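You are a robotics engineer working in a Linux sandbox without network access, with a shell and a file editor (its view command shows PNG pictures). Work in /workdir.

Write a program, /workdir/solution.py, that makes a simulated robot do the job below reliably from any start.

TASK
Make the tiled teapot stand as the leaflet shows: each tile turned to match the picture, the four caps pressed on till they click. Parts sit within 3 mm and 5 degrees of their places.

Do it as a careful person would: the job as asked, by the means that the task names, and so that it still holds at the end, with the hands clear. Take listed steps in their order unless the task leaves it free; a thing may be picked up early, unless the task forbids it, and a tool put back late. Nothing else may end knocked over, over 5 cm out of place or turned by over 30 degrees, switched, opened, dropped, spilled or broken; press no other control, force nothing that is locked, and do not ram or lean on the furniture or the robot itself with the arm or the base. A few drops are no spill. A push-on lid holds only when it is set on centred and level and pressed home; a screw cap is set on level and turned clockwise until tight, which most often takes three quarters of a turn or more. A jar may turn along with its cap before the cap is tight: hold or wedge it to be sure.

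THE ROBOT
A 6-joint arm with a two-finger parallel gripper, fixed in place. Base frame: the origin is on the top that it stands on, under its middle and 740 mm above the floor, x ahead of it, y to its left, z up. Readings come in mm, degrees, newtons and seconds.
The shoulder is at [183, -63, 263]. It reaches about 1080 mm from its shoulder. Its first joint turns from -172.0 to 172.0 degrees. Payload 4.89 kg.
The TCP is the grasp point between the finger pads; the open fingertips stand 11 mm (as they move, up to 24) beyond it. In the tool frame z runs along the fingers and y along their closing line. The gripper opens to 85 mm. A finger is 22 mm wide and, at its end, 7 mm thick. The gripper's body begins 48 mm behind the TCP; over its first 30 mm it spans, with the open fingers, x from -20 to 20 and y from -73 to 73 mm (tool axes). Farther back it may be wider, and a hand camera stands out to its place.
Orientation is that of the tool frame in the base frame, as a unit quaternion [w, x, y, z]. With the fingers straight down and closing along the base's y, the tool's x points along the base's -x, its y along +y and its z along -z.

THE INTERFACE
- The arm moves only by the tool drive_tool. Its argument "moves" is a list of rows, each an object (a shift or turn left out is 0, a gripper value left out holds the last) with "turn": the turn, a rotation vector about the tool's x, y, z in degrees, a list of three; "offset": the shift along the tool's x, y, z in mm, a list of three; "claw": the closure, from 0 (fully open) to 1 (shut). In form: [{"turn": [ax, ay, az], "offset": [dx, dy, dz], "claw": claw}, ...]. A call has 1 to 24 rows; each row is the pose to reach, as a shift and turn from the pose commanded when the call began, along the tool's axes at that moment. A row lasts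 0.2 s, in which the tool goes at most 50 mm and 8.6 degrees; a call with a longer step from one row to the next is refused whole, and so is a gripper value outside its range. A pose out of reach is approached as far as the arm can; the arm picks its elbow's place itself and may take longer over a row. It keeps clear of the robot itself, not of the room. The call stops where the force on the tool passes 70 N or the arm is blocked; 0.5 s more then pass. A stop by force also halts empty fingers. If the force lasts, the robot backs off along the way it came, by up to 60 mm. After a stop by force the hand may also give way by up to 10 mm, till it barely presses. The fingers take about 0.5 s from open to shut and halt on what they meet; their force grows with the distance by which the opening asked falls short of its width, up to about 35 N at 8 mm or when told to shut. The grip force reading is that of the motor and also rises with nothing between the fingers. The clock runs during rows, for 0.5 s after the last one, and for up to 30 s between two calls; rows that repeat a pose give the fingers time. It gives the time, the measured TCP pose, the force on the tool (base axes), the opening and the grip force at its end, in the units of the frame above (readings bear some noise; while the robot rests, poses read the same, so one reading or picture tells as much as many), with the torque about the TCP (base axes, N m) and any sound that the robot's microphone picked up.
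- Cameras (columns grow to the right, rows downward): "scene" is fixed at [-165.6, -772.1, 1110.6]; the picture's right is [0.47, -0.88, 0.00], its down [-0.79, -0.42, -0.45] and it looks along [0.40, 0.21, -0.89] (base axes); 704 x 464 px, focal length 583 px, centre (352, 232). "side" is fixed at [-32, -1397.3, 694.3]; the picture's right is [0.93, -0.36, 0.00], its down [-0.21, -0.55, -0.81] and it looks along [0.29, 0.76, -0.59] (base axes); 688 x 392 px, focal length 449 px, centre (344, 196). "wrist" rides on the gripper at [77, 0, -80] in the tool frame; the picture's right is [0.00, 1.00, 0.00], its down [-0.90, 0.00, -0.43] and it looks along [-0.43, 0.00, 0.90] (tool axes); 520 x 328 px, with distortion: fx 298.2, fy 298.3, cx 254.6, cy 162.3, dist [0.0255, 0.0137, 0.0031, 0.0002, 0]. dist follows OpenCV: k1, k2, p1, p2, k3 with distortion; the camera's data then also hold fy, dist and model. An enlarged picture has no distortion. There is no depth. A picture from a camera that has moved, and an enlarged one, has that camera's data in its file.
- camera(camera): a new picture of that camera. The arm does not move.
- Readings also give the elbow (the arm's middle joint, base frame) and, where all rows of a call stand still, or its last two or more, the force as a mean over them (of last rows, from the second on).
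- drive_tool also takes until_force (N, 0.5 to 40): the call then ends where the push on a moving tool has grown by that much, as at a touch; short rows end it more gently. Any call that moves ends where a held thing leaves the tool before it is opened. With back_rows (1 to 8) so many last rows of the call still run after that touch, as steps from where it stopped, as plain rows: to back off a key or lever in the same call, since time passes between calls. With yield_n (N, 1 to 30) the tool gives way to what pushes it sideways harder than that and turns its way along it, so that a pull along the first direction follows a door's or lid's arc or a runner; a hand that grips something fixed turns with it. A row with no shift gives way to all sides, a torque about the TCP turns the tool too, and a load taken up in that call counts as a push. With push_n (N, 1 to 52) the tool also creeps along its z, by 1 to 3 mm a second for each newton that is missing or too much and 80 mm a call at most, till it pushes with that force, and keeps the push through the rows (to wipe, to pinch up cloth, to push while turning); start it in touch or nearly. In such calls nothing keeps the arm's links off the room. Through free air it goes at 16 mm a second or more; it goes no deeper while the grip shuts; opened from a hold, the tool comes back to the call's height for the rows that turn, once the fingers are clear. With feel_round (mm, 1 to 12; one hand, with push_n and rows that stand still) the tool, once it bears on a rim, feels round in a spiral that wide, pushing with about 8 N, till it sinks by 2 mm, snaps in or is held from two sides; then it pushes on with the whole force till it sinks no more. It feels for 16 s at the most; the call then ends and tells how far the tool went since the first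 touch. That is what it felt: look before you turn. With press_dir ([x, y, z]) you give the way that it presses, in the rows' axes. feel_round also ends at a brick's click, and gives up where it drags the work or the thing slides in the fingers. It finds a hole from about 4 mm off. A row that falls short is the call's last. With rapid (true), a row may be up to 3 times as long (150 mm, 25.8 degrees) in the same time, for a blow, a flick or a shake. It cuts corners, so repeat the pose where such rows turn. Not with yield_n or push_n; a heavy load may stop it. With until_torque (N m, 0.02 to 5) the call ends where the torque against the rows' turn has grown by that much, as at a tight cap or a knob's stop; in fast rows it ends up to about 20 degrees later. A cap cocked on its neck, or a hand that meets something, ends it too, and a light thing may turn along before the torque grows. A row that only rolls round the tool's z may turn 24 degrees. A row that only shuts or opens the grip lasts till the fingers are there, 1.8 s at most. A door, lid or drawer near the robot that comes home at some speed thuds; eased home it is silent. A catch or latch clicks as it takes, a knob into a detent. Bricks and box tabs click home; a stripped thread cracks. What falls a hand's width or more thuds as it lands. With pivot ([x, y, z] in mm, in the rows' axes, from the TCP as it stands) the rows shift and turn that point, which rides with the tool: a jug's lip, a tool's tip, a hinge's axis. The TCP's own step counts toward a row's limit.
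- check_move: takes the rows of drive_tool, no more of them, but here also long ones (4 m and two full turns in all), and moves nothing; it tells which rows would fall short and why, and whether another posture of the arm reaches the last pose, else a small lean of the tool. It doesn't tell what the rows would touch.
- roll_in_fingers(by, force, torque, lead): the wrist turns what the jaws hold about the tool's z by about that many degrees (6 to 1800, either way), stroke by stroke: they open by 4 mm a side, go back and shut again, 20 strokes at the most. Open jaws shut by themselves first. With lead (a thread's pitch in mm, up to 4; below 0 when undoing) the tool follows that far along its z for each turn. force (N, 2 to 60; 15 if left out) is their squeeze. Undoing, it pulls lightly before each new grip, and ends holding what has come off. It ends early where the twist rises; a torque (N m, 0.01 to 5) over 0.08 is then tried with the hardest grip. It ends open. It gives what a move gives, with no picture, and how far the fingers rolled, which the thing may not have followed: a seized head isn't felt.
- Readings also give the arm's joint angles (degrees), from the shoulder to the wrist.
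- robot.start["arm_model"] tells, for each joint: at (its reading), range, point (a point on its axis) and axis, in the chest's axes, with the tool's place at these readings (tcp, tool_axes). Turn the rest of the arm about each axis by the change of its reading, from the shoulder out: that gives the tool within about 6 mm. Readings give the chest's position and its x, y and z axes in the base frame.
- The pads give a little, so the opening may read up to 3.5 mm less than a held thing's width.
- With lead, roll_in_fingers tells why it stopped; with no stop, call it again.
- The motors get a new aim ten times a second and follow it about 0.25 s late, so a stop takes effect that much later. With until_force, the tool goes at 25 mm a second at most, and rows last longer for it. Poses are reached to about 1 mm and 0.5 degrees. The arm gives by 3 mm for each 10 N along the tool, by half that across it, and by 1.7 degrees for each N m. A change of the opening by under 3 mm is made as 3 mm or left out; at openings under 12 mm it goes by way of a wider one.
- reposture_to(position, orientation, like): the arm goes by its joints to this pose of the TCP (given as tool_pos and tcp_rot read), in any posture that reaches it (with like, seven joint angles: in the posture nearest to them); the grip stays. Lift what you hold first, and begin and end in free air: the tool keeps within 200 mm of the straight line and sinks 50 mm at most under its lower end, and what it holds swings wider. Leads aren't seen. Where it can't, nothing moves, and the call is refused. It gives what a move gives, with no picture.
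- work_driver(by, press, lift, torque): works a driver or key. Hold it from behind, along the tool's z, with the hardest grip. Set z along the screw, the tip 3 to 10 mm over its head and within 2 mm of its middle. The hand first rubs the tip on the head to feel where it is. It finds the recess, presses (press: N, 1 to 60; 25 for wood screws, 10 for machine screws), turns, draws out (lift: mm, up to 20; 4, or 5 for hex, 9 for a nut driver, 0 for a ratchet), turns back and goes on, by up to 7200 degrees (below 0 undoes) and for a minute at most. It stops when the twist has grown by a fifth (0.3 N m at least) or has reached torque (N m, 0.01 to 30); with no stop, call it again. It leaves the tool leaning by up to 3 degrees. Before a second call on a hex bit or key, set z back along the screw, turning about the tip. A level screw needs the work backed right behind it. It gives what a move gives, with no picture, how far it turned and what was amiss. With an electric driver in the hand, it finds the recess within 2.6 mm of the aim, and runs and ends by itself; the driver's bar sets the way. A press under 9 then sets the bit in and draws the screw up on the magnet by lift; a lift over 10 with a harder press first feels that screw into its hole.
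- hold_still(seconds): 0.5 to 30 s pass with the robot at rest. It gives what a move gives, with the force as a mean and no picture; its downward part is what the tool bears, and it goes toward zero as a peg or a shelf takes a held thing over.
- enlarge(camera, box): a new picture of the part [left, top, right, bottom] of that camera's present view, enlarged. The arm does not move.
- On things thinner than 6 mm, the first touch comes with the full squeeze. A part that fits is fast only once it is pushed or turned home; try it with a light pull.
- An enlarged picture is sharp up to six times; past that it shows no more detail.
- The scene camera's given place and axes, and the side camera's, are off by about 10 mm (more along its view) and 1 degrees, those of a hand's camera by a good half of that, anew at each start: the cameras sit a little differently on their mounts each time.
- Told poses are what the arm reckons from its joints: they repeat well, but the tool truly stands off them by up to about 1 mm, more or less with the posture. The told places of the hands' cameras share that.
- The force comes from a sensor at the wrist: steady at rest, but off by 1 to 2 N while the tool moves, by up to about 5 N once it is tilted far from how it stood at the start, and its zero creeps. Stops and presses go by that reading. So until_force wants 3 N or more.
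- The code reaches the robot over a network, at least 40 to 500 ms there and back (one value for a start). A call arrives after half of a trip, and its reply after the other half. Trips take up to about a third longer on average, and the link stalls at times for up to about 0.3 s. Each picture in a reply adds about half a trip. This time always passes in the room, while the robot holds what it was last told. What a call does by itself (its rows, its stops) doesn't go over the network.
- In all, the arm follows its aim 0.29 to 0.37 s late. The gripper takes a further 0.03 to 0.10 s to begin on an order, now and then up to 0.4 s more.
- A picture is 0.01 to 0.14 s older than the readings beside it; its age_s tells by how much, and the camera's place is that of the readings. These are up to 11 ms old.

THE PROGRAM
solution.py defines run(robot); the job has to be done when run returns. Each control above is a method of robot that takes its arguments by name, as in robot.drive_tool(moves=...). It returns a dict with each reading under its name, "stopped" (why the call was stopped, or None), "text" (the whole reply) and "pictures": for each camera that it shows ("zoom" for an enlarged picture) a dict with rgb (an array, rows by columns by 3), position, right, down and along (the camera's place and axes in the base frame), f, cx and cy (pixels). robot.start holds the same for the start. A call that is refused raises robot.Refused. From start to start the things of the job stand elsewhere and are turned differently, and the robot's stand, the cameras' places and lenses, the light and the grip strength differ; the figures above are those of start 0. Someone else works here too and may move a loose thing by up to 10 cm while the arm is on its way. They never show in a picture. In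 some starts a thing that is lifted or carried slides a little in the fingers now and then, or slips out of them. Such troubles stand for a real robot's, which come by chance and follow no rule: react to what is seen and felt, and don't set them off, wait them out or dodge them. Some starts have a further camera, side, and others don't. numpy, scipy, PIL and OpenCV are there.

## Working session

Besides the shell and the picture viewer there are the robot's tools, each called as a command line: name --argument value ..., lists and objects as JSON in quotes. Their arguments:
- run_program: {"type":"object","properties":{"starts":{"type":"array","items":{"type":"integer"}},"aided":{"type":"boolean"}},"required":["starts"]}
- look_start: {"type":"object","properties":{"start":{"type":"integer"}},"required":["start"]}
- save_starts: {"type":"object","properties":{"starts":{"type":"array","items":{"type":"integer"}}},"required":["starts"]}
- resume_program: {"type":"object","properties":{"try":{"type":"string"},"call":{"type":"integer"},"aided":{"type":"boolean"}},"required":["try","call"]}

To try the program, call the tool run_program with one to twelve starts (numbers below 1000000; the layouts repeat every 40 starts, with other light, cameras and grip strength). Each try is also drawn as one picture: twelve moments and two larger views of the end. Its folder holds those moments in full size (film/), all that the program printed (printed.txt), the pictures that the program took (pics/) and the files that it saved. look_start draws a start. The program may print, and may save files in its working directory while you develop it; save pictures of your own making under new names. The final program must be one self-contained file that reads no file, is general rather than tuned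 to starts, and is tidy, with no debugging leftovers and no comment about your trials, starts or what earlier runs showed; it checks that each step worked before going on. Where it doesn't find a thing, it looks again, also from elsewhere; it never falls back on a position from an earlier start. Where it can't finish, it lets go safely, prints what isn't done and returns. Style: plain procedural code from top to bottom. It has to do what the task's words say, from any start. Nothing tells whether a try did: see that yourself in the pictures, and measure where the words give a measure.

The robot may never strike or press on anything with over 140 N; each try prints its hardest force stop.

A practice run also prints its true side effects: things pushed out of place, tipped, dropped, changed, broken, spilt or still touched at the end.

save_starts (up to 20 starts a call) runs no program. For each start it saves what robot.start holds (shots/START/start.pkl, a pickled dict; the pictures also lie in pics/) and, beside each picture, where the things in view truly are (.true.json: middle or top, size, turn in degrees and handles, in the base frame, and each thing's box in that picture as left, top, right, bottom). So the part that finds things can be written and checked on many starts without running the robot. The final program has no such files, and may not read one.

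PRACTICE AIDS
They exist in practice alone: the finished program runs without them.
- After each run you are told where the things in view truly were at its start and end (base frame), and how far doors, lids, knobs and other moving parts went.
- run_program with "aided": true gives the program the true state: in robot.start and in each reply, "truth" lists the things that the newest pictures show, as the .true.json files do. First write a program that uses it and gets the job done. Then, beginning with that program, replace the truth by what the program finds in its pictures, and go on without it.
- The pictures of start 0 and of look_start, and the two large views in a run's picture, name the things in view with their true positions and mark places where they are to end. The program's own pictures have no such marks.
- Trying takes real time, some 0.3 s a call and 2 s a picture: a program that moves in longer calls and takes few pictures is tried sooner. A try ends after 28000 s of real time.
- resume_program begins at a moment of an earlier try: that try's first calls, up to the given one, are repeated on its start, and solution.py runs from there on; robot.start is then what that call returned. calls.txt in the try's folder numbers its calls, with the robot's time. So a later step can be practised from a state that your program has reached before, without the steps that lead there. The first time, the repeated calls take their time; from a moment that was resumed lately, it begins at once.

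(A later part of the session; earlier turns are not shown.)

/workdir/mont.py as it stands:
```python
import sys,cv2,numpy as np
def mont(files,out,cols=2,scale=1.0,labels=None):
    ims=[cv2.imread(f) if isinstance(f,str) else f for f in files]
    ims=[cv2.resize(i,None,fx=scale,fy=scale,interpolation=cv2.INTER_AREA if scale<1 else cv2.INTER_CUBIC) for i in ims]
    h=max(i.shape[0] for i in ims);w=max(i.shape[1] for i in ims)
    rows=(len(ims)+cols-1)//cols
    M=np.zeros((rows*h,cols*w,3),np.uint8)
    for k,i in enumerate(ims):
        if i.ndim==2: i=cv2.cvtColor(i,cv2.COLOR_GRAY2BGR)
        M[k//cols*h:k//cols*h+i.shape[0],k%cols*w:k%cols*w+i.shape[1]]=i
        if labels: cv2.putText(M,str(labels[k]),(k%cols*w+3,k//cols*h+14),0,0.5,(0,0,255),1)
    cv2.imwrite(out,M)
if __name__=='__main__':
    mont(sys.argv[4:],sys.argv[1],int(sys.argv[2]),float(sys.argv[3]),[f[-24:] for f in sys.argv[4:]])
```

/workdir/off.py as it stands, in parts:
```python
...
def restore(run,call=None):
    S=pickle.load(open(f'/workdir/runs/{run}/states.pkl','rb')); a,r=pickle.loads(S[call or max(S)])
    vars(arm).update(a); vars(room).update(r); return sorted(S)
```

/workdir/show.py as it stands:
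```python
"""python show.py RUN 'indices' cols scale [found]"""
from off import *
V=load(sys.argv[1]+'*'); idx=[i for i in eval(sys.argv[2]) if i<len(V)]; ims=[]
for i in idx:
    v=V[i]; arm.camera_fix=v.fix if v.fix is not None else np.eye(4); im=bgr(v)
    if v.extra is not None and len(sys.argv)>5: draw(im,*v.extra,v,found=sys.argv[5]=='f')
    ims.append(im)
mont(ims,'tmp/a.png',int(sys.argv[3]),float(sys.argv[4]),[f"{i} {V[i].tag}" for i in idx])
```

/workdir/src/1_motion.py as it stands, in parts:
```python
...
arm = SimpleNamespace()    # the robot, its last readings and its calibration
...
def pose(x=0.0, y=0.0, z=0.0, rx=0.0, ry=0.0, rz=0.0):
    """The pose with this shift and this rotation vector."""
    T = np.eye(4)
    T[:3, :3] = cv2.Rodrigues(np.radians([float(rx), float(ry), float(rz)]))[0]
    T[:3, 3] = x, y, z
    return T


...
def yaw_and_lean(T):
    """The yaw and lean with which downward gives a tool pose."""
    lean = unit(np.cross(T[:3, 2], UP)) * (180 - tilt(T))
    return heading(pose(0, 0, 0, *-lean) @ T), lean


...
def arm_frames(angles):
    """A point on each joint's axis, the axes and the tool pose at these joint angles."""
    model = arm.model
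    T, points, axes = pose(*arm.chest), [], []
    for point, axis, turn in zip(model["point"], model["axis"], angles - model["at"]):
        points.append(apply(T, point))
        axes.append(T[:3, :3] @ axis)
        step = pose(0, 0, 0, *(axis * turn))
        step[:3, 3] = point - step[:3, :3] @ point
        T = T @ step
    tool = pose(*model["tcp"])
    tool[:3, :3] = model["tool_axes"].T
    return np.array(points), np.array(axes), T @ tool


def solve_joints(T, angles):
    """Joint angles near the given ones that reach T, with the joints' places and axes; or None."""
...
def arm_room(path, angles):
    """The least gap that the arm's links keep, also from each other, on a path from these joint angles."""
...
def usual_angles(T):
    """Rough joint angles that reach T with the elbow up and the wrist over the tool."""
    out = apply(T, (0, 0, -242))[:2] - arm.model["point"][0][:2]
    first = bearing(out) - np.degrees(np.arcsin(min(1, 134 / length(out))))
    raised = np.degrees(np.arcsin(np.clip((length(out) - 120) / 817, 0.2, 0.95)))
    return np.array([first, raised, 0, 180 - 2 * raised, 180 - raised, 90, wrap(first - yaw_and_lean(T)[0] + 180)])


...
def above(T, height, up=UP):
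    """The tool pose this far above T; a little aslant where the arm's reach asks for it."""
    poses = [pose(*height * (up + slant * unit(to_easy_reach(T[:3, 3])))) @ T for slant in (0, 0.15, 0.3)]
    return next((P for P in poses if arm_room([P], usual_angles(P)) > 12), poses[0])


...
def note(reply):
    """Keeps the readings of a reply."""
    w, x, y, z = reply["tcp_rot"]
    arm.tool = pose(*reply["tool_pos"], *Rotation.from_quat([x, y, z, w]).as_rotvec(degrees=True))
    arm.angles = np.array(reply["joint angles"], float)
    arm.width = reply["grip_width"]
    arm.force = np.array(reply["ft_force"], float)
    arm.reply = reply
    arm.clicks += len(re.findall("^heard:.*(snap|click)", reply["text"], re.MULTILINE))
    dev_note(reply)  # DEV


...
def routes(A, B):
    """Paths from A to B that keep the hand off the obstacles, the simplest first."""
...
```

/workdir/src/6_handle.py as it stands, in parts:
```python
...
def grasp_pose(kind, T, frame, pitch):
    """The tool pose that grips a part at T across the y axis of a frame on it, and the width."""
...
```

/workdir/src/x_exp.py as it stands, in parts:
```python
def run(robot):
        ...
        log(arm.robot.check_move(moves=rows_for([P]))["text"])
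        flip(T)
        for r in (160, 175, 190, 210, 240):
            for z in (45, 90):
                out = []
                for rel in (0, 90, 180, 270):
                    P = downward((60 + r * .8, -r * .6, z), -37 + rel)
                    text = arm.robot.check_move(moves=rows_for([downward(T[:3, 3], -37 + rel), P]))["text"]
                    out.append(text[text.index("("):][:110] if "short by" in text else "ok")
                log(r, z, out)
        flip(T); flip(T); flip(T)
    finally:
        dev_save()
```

```bash
cd /workdir && cat runs/020_start17/log.txt | sed 's/  */ /g; s/the arm would meet/meet/g; s/ degrees//g; s/short by//g' | cut -c1-420
```

```text
[ 0| 0] [ 32.4 -8.8 0. 108.7 99.9 90. 32.4] [343.7 338.7 373.6]
[ 6| 0] True [-60. -24.4 0. 125.8 101.4 90. -60. ]
[ 8| 0] True [-60.1 -3.5 0. 146.9 143.4 90. -60.1]
[ 8| 0] would fall short: row 1 (row 1: meet the robot's body;  79.0 mm and 91.0; another posture of the arm reaches the last pose)
[ 14| 0] flipped [-60.1 -3.5 0. 146.9 -36.6 -90. 119.9] [-60.2 20. 0. 117.8 -42.3 -89.9 119.9] 3.93 [ 0.2 -0.2 -0.1 -0.23 0. 0.11]
[ 14| 0] 160 45 ["(row 2: meet the robot's body;  31.0 mm and 0.0; no clear posture reaches the la", '(row 1: joint 6 at its end (1 is at the shoulder);  2.0 mm and 71.0; no clear posture reaches ', "(row 2: meet the robot's body;  31.0 mm and 0.0; no clear posture reaches the la", "(row 2: meet the robot's body;  31.0 mm and 0.0; no clear posture reaches the la"]
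[ 14| 0] 160 90 ["(row 2: meet the robot's body;  21.0 mm and 0.0; no clear posture reaches the la", '(row 1: joint 6 at its end (1 is at the shoulder);  2.0 mm and 71.0; no clear posture reaches ', "(row 2: meet the robot's body;  23.0 mm and 0.0; no clear posture reaches the la", "(row 2: meet the robot's body;  21.0 mm and 0.0; no clear posture reaches the la"]
[ 14| 0] 175 45 ["(row 2: meet the robot's body;  14.0 mm and 0.0; no clear posture reaches the la", '(row 1: joint 6 at its end (1 is at the shoulder);  2.0 mm and 71.0; no clear posture reaches ', "(row 2: meet the robot's body;  16.0 mm and 0.0; no clear posture reaches the la", "(row 2: meet the robot's body;  14.0 mm and 0.0; no clear posture reaches the la"]
[ 14| 0] 175 90 ["(row 2: meet the robot's body;  7.0 mm and 0.0; no clear posture reaches the las", '(row 1: joint 6 at its end (1 is at the shoulder);  2.0 mm and 71.0; no clear posture reaches ', "(row 2: meet the robot's body;  7.0 mm and 0.0; no clear posture reaches the las", "(row 2: meet the robot's body;  7.0 mm and 0.0; no clear posture reaches the las"]
[ 14| 0] 190 45 ['ok', '(row 1: joint 6 at its end (1 is at the shoulder);  2.0 mm and 71.0; another posture of the ar', 'ok', 'ok']
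[ 14| 0] 190 90 ['ok', '(row 1: joint 6 at its end (1 is at the shoulder);  2.0 mm and 71.0; another posture of the ar', 'ok', 'ok']
[ 14| 0] 210 45 ['ok', '(row 1: joint 6 at its end (1 is at the shoulder);  2.0 mm and 71.0; another posture of the ar', 'ok', 'ok']
[ 14| 0] 210 90 ['ok', '(row 1: joint 6 at its end (1 is at the shoulder);  2.0 mm and 71.0; another posture of the ar', 'ok', 'ok']
[ 14| 0] 240 45 ['ok', '(row 1: joint 6 at its end (1 is at the shoulder);  2.0 mm and 71.0; another posture of the ar', 'ok', 'ok']
[ 14| 0] 240 90 ['ok', '(row 1: joint 6 at its end (1 is at the shoulder);  2.0 mm and 71.0; no clear posture reaches ', 'ok', 'ok']
[ 25| 0] flipped [-60.2 20. 0. 117.8 137.7 89.9 -60.1] [-60. -3.4 0. 146.9 143.6 90. -60.1] 3.69 [-0.2 -0.1 -0.1 0.11 -0.11 -0. ]
[ 30| 0] flipped [-60. -3.4 0. 146.9 -36.4 -90. 119.9] [-60.1 20. 0. 117.9 -42.1 -90. 120.1] 3.63 [0.1 0.3 0.5 0. 0. 0.23]
[ 35| 0] flipped [-60.1 20. 0. 117.9 137.9 90. -59.9] [-60.2 -3.5 0. 147. 143.6 89.8 -60.1] 3.43 [ 0. -0.2 0.1 -0.11 -0.23 0.11]
```

View /workdir/runs/020_start17/film.png

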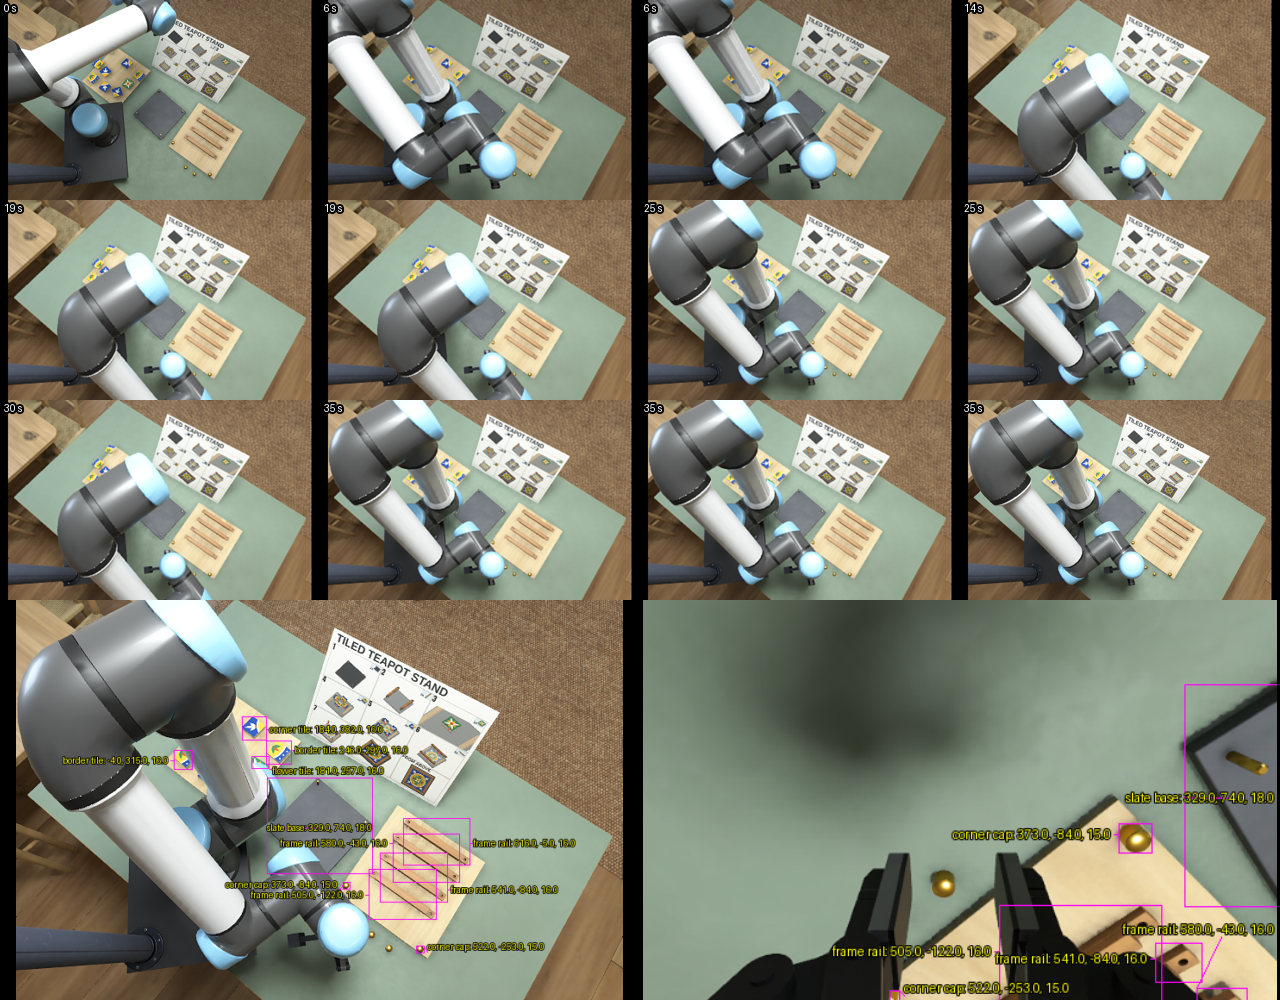

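```bash
cd /workdir && ./lg 019_start48 255 480 130 | sed 's/| truth.*//' | sed -n '/===== border/,$p' | head -75
```

```text
[ 281| 58] ===== border tile [ 0. 48.] call 206
[ 285| 59] examine border tile [ 162.51 -920.55 20. ] 0.95 [(0.94, 155), (0.94, 0), (0.69, 109), (0.68, 60), (0.65, 99)]
[ 287| 61] -> [ 161.39 -919.21 16.4 ] yaw -179.18 tilt 0.36 q 1.0 
[ 287| 61] plan cost 172.3 yaw 0.82 lean 0.0 stance [0. 0. 0.] True room 113.57
[ 287| 61] plan cost 267.91 yaw -179.18 lean 0.0 stance [0. 0. 0.] False room 113.57
[ 287| 61] plan cost 271.07 yaw 90.82 lean 0.0 stance [0. 0. 0.] False room 90.96
[ 287| 61] plan cost 272.3 yaw 0.82 lean 0.0 stance [0. 0. 0.] False room 113.57
[ 287| 61] TROUBLE the border tile is out of the hand's reach
[ 287| 61] ===== border tile [ 0. 48.] call 213
[ 289| 62] examine border tile [ 161.39 -919.21 16.4 ] 2.0 [(0.95, 155), (0.94, 2), (0.69, 109), (0.67, 58), (0.65, 100)]
[ 292| 64] -> [ 162.15 -919.16 15.39] yaw -179.14 tilt 0.42 q 1.0 
[ 292| 64] plan cost 172.29 yaw 0.86 lean 0.0 stance [0. 0. 0.] True room 113.6
[ 292| 64] plan cost 267.9 yaw -179.14 lean 0.0 stance [0. 0. 0.] False room 113.6
[ 292| 64] plan cost 271.9 yaw 90.86 lean 0.0 stance [0. 0. 0.] False room 91.02
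[ 292| 64] plan cost 272.29 yaw 0.86 lean 0.0 stance [0. 0. 0.] False room 113.6
[ 292| 64] TROUBLE the border tile is out of the hand's reach
[ 292| 64] ===== border tile [ 0. 48.] call 220
[ 295| 65] base check [-0.1 0.07 0.05] 0.9
[ 305| 67] placed flower tile [-0.08 0.39 0.14] [ 0.03 0.18 -0.07] q 0.94
[ 308| 68] examine border tile [ 162.15 -919.16 15.39] 2.0 [(0.93, 2), (0.66, 58), (0.61, 92)]
[ 311| 70] -> [ 162.05 -919.04 15.77] yaw -179.13 tilt 0.48 q 1.0 
[ 311| 70] plan cost 179.97 yaw 0.87 lean 0.0 stance [0. 0. 0.] True room 113.55
[ 313| 71] pregrasp [-0.16 0. 0.04 -0.03 -0.07 -0.01] 1.0
[ 318| 71] gripped 47.9 of 47.44 force [ 0. -0.6 0.2] [-0.02 0.07 0.26 -0.11 -0.12 0.18]
[ 321| 72] held [ 0.12 -0.38 0.08] [-0.18 -0.04 0.28] at [-0.13 -0.04 16.76] q 1.0 w 47.9 
[ 325| 73] base check [-0. 0.36 -0.02] 0.97
[ 329| 74] held [0.02 0.02 0.01] [ 0.01 -0.02 0. ] at [-0.12 -0.06 16.76] q 1.0 w 47.9 
[ 330| 74] lined up 0 [-0.11 -0.2 -0.16 -0.25]
[ 334| 74] lowered [ 0.35 -0.15 0.34 0.15 0.05 -0.06] F [-0.1 1. 1.6] [-0.18, 0.02, 0.01]
[ 338| 75] placed border tile [-0.14 1.12 0.02] [ 0.09 -0.09 -0.17] q 1.0
[ 338| 75] ===== border tile [ -0. -48.] call 258
[ 342| 76] examine border tile [ 309.97 -969.44 20. ] 0.94 [(0.94, 83), (0.94, 0), (0.69, 165), (0.64, 114), (0.64, 128)]
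[ 346| 78] -> [ 308.98 -968.71 14.95] yaw -119.76 tilt 0.42 q 1.0 
[ 346| 78] plan cost 298.93 yaw 60.24 lean 30.0 stance [ 0. -30. 0.] False room 220.52
[ 349| 79] pregrasp [-0.37 -0.46 0.27 -0.13 0.01 0.06] 1.0
[ 354| 79] gripped 47.9 of 47.44 force [ 1.8 -0.7 1.1] [-0.49 0.2 0.03 0.13 -0.07 -0.1 ]
[ 356| 80] held [ 0.19 0.16 -0.02] [ 0.06 -0.08 -0.48] at [ 0.94 -0.08 21.41] q 0.82 w 47.9 
[ 363| 82] free spot [ 494.15 -504.07 0. ] 0.11 0.11 0.15
[ 369| 82] set down 4.18 [ 494.26 -504.69 10.86] 0.49
[ 374| 83] examine border tile [ 494.26 -504.69 8. ] 1.5 [(0.88, 2)]
[ 377| 85] -> [ 494.42 -505.09 7.57] yaw -119.72 tilt 0.89 q 1.0 
[ 377| 85] plan cost 172.99 yaw 60.28 lean 0.0 stance [0. 0. 0.] True room 327.62
[ 379| 86] pregrasp [ 0.04 -0.23 -0.12 -0.02 -0.1 -0.02] 1.0
[ 383| 86] gripped 47.9 of 47.44 force [-0.8 0. 0.9] [ 0.02 0.21 0.36 0. -0. 0.02]
[ 386| 87] held [ 0.09 -0.69 0.09] [-0.11 -0.03 0.82] at [-0.14 -0.03 17.37] q 1.0 w 47.9 
[ 389| 88] base check [0. 0.16 0.04] 0.92
[ 392| 88] !! stopped in row 12: the held thing left the tool; the commanded pose is now the measured one
[ 392| 88] TROUBLE the arm stopped on its way: stopped in row 12: the held thing left the tool; the commanded pose is now the meas
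[ 394| 88] ===== border tile [ -0. -48.] call 305
[ 397| 89] examine border tile [ 234.04 -511.86 10. ] 3.0 [(0.9, 8)]
[ 399| 91] -> [ 230.59 -518.09 20.17] yaw -35.86 tilt 0.23 q 0.99 
[ 399| 91] plan cost 175.54 yaw 144.14 lean 0.0 stance [0. 0. 0.] True room 75.92
[ 402| 92] pregrasp [-0.18 -0.14 0.63 -0.01 -0.18 0.02] 1.0
[ 406| 92] TROUBLE the fingers met something on their way round the border tile
[ 406| 92] ===== border tile [ -0. -48.] call 319
[ 409| 93] base check [ 0.04 -0.28 0.01] 0.89
[ 418| 95] placed flower tile [-0.03 0.53 0.12] [ 0. 0.17 -0.1 ] q 0.94
[ 418| 95] placed border tile [-0.14 1.44 0.1 ] [ 0.03 0.24 -0.21] q 1.0
[ 420| 96] examine border tile [ 230.59 -518.09 20.17] 2.0 [(0.92, 4)]
[ 423| 98] -> [ 230.41 -518.05 20.57] yaw -35.84 tilt 0.18 q 1.0 
[ 423| 98] plan cost 299.52 yaw 54.16 lean 0.0 stance [0. 0. 0.] False room 80.86
[ 426| 99] pregrasp [-0.29 -0.08 0.1 0.01 0.07 -0.03] 1.0
[ 431| 99] TROUBLE the fingers met something on their way round the border tile
[ 431| 99] ===== border tile [ -0. -48.] call 342
[ 433|100] base check [-0.06 0.11 0. ] 0.95
[ 442|102] placed flower tile [-0.11 0.39 -0.12] [-0.04 0.06 -0.08] q 0.94
[ 442|102] placed border tile [-0.24 1.31 -0.02] [ 0.04 -0.12 -0.24] q 0.99
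[ 445|103] examine border tile [ 230.41 -518.05 20.57] 2.0 [(0.92, 3)]
[ 447|105] -> [ 230.4 -518.12 20.75] yaw -35.87 tilt 0.27 q 1.0 
[ 447|105] plan cost 330.75 yaw -35.87 lean 0.0 stance [0. 0. 0.] True room 87.08
[ 458|106] pregrasp [ 0.19 0.09 -0.03 0.02 0.04 0.02] 1.0
[ 463|106] TROUBLE the fingers met something on their way round the border tile
[ 463|106] ===== border tile [ -0. -48.] call 366
[ 465|107] base check [-0.11 0. -0.01] 0.94
[ 475|109] placed flower tile [0.04 0.44 0.07] [ 0.01 0.21 -0.08] q 0.93
```

```bash
cd /workdir && python show.py 019_start48 '[88,93,91]' 3 1 m; grep check: runs/019_start48/log.txt | awk -F'[][|]' '$2+0>=287 && $2+0<=292' | sed 's/  */ /g' | cut -c1-170 | head -5; grep -B7 -m2 TROUBLE runs/019_start40/log.txt | grep -v -e lies -e anchor | sed 's/  */ /g' | cut -c1-150; grep -A0 -e pregrasp -e TROUBLE runs/019_start40/log.txt | tail -10 | sed 's/  */ /g'
```

```text
[ 999|193] bore 0.13 0.1
[ 999|193] bore 0.13 0.11
[ 999|193] -> [ 124.3 -814.35 6. ] yaw 0.0 tilt 0.0 q 0.81 | truth off [-118.7 -94.4 -9. ] yaw -6.0 tilt 0
[ 999|193] plan cost 202.8 yaw -150.0 lean 0.0 stance [0. 0. 0.] True room 345.51
[1002|194] pregrasp [ 0.03 -0.17 0.06 -0.03 0.05 -0.03] 0.89
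[1006|194] gripped 2.4 of 15.9 force [0.1 1.1 0.5] [-0.31 0.2 -0.24 -0.03 0.11 0.09]
[1008|194] TROUBLE the fingers missed the cap
--
[1060|205] examine cap [ 74.02 -556.6 8. ] 1.5 [(0.99, 4)]
[1063|207] bore 0.02 0.02
[1063|207] bore 0.06 0.02
[1063|207] -> [ 73.32 -560.26 7.27] yaw -134.81 tilt 42.89 q 0.98 | truth off [-169.7 159.7 -7.7] yaw -6.0 tilt 0
[1063|207] plan cost 267.7 yaw 73.32 lean 42.89 stance [0. 0. 0.] True room 362.42
[1070|208] pregrasp [-1.17 0.23 -0.03 0.2 0.05 -0.07] 0.38
[1070|208] TROUBLE the cap is no longer where it was seen
[1153|228] pregrasp [-1.18 0.09 -0.01 0.21 0.05 -0.08] 0.37
[1153|228] TROUBLE the cap is no longer where it was seen
--
[1200|238] pregrasp [-0.24 -0.07 0.55 0.06 -0.11 -0.04] 0.86
--
[1232|245] pregrasp [-0.31 0.11 0.12 -0.02 0.04 -0.01] 0.92
--
[1294|256] pregrasp [-0.02 -0.03 -0.3 0.03 -0.02 -0.01] 0.87
--
[1413|281] pregrasp [-0.33 0.2 -0.02 -0.02 0.04 -0.04] 0.87
```

View /workdir/tmp/a.png

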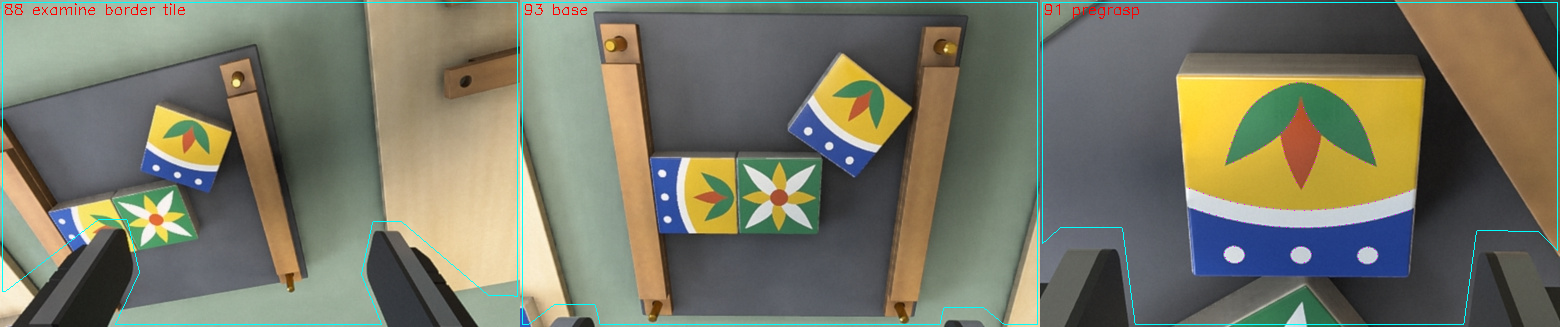

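```bash
cd /workdir && ./lg 019_start40 1008 1205 120 | sed 's/| truth.*//' | grep -v -e placed -e 'base check' -e =====; python show.py 019_start40 '[193,194,205,206,207,209,210,211,236]' 3 0.8 m
```

```text
[1008|194] TROUBLE the fingers missed the cap
[1010|195] examine cap [ 124.3 -814.35 6. ] 2.0 [(0.99, 51), (0.98, 86), (0.6, 151)]
[1012|197] bore 0.88 0.01
[1012|197] -> [ 157.42 -854.07 6. ] yaw 0.0 tilt 180.0 q 0.84 
[1012|197] plan cost 212.05 yaw 180.0 lean 50.0 stance [ 0. -33. 0.] False room 162.58
[1017|198] pregrasp [-0.53 0.47 -0.73 0.03 0.11 -0.02] 0.92
[1022|198] gripped 16.1 of 15.9 force [0.6 1.1 0.4] [ 0.04 0.24 -0.18 -0.21 0.05 -0.1 ]
[1024|199] held [-0.06 -0.65 -0.08] [0.28 0.02 0.28] at [-5.84 0.02 23.15] q 0.94 w 16.1 
[1030|201] free spot [ 74.5 -556.41 0. ] 0.14 0.07 0.13
[1039|201] set down 0.05 [ 74.02 -556.6 10.09] 96.11
[1052|202] examine cap [ 74.02 -556.6 8. ] 1.5 [(0.97, 2)]
[1055|204] bore 0.1 0.01
[1055|204] -> [ 74.06 -558.68 7.52] yaw 77.74 tilt 89.09 q 0.94 
[1060|205] examine cap [ 74.02 -556.6 8. ] 1.5 [(0.99, 4)]
[1063|207] bore 0.02 0.02
[1063|207] bore 0.06 0.02
[1063|207] -> [ 73.32 -560.26 7.27] yaw -134.81 tilt 42.89 q 0.98 
[1063|207] plan cost 267.7 yaw 73.32 lean 42.89 stance [0. 0. 0.] True room 362.42
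[1070|208] pregrasp [-1.17 0.23 -0.03 0.2 0.05 -0.07] 0.38
[1070|208] TROUBLE the cap is no longer where it was seen
[1094|212] examine cap [ 73.32 -560.26 7.27] 2.0 [(0.97, 3)]
[1096|214] bore 0.19 0.01
[1096|214] -> [ 74.28 -558.66 7.92] yaw 51.5 tilt 88.48 q 0.88 
[1102|215] examine cap [ 73.32 -560.26 7.27] 2.0 [(0.99, 2)]
[1105|217] bore 0.02 0.02
[1105|217] bore 0.05 0.03
[1105|217] -> [ 73.64 -560.1 7.76] yaw -135.21 tilt 44.63 q 0.94 
[1105|217] plan cost 264.78 yaw 72.46 lean 44.63 stance [0. 0. 0.] True room 365.81
[1111|218] pregrasp [-0.36 -0.12 -0.09 0.19 0.04 -0.02] 0.41
[1111|218] TROUBLE the cap is no longer where it was seen
[1136|222] examine cap [ 73.64 -560.1 7.76] 2.0 [(0.97, 2)]
[1138|224] bore 0.2 0.01
[1138|224] -> [ 74.3 -558.78 7.73] yaw 66.25 tilt 89.35 q 0.85 
[1143|225] examine cap [ 73.64 -560.1 7.76] 2.0 [(0.99, 0)]
[1147|227] bore 0.02 0.02
[1147|227] bore 0.06 0.02
[1147|227] -> [ 73.27 -560.34 7.17] yaw -135.01 tilt 43.8 q 0.99 
[1147|227] plan cost 271.36 yaw 73.3 lean 43.8 stance [0. 0. 0.] True room 364.82
[1153|228] pregrasp [-1.18 0.09 -0.01 0.21 0.05 -0.08] 0.37
[1153|228] TROUBLE the cap is no longer where it was seen
[1178|232] examine cap [ 73.27 -560.34 7.17] 2.0 [(0.97, 3)]
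[1180|234] bore 0.19 0.01
[1180|234] -> [ 74.38 -558.83 7.94] yaw 51.46 tilt 88.51 q 0.9 
[1185|235] examine cap [ 73.27 -560.34 7.17] 2.0 [(0.99, 0)]
[1189|237] bore 0.01 0.02
[1189|237] -> [ 73.89 -559.25 6.92] yaw 50.14 tilt 89.46 q 0.95 
[1189|237] plan cost 190.95 yaw -120.62 lean 50.0 stance [ 0. -33. 0.] False room 153.02
[1200|238] pregrasp [-0.24 -0.07 0.55 0.06 -0.11 -0.04] 0.86
[1205|238] gripped 16.1 of 15.9 force [1.9 1.8 0.8] [ 0.29 -0.5 0.43 0.02 0.02 0.14]
```

View /workdir/tmp/a.png

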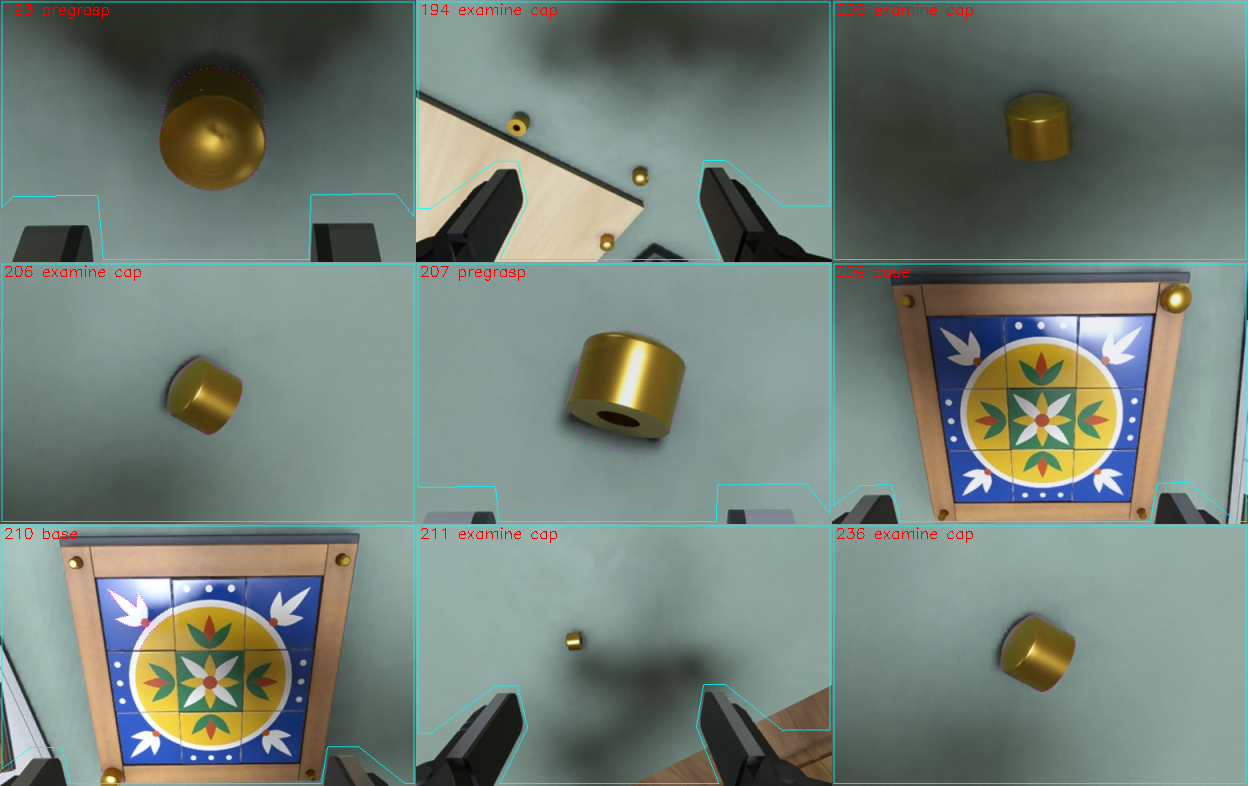

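```bash
cd /workdir && cp -r src tmp/src_019 && cat > fake.py <<'E'
from off import *
import off
class Fake:
    class Refused(Exception): pass
    def __init__(s): s.calls=0; s.flips=0
    def rep(s,T,a):
        x,y,z,w=Rotation.from_matrix(T[:3,:3]).as_quat()
        return {"tcp_rot":[w,x,y,z],"tool_pos":T[:3,3],"joint angles":a,"grip_width":arm.width,"ft_force":[0,0,0],"text":"time_s","stopped":None}
    def check_move(s,moves): return {"text":"ok"}
    def drive_tool(s,moves,**k):
        a=arm.angles
        for m in moves:
            T=arm.aim@pose(*m['offset'],*m['turn']); r=solve_joints(T,a)
            if 'claw' in m: arm.width=85*(1-m['claw'])
            if r is None: raise Exception('fake unreachable')
            a=r[0]
        return s.rep(T,a)
    def reposture_to(s,position,orientation,like):
        w,x,y,z=orientation; T=pose(*position,*Rotation.from_quat([x,y,z,w]).as_rotvec(degrees=True))
        a=solve_joints(T,np.array(like))[0]; s.flips+=a[5]*arm.angles[5]<0
        return s.rep(T,a)
arm.robot=Fake()
E
python - <<'E'
from fake import *
restore('019_start48',213)
T=pose(161.39,-919.21,16.4,rz=-179.18)
g,w=grasp_pose('border tile',T,T@pose(rz=180),0)
P=above(g,45); end=above(P,90-P[2,3]); print(g[:3,3],P[:3,3],end[:3,3],arm.aim[:3,3],yaw_and_lean(arm.aim),arm.angles)
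print(arm_room([end,P,g],usual_angles(end)))
for k,m in enumerate(routes(arm.aim,end)):
    a=arm.angles
    for i,Q in enumerate(m+[P,g]):
        r=solve_joints(Q,a)
        if r is None: break
        a=r[0]
    if k%8<2: print(k,i,len(m),a.round(),round(arm_room(m,arm.angles),1))
E
```

```text
[ 161.39 -919.21   33.18] [ 161.39 -919.21   78.18] [ 161.2  -917.45   90.  ] [ 153.36 -951.21  149.62] (np.float64(178.63974525965796), array([-9.94, -1.11,  0.  ])) [-92.8  76.4   0.   12.5  98.7  88.5 -91.3]
-inf
0 27 27 [-92.  83.   0.   5.  88.  90.  87.] 50.7
1 12 28 [ -93.   78.    0.   11.   95.   89. -169.] -inf
8 28 28 [-92.  82.   0.   6.  88.  90.  87.] 50.6
9 12 28 [ -93.   77.    0.   12.   97.   89. -173.] -inf
16 2 27 [-92.  78.   0.   6.  94.  89. -77.] -inf
17 2 28 [ -92.   78.    0.    7.   94.   89. -104.] -inf
24 5 29 [-92.  79.   0.   5.  93.  89. -56.] -inf
25 5 30 [ -92.   79.    0.    6.   94.   89. -125.] -inf
32 27 27 [-92.  82.   0.   7.  89.  90.  87.] 49.4
33 12 28 [ -93.   54.    0.   54.  113.   89. -170.] -inf
40 30 30 [-92.  82.   0.   6.  88.  90.  87.] 50.5
41 11 30 [ -93.   59.    0.   44.  111.   89. -167.] -inf
48 1 27 [-93.  77.   0.   9.  95.  88. -85.] -inf
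49 1 28 [-93.  77.   0.   9.  95.  88. -98.] -inf
56 3 31 [-93.  78.   0.   6.  93.  88. -71.] -inf
57 3 32 [ -93.   78.    0.    6.   94.   88. -112.] -inf
64 0 27 [-93.  76.   0.  12.  99.  88. -91.] -inf
65 0 28 [-93.  76.   0.  12.  99.  88. -91.] -inf
72 2 32 [-92.  78.   0.   6.  94.  89. -76.] -inf
73 2 33 [ -92.   78.    0.    7.   94.   89. -104.] -inf
80 29 29 [-92.  82.   0.   7.  89.  90.  87.] 50.3
81 13 30 [ -94.   42.    0.   42.   90.   89. -172.] -inf
88 35 35 [-92.  82.   0.   7.  89.  90.  87.] 50.3
89 12 36 [ -94.   49.    0.   40.   97.   89. -173.] -inf
```

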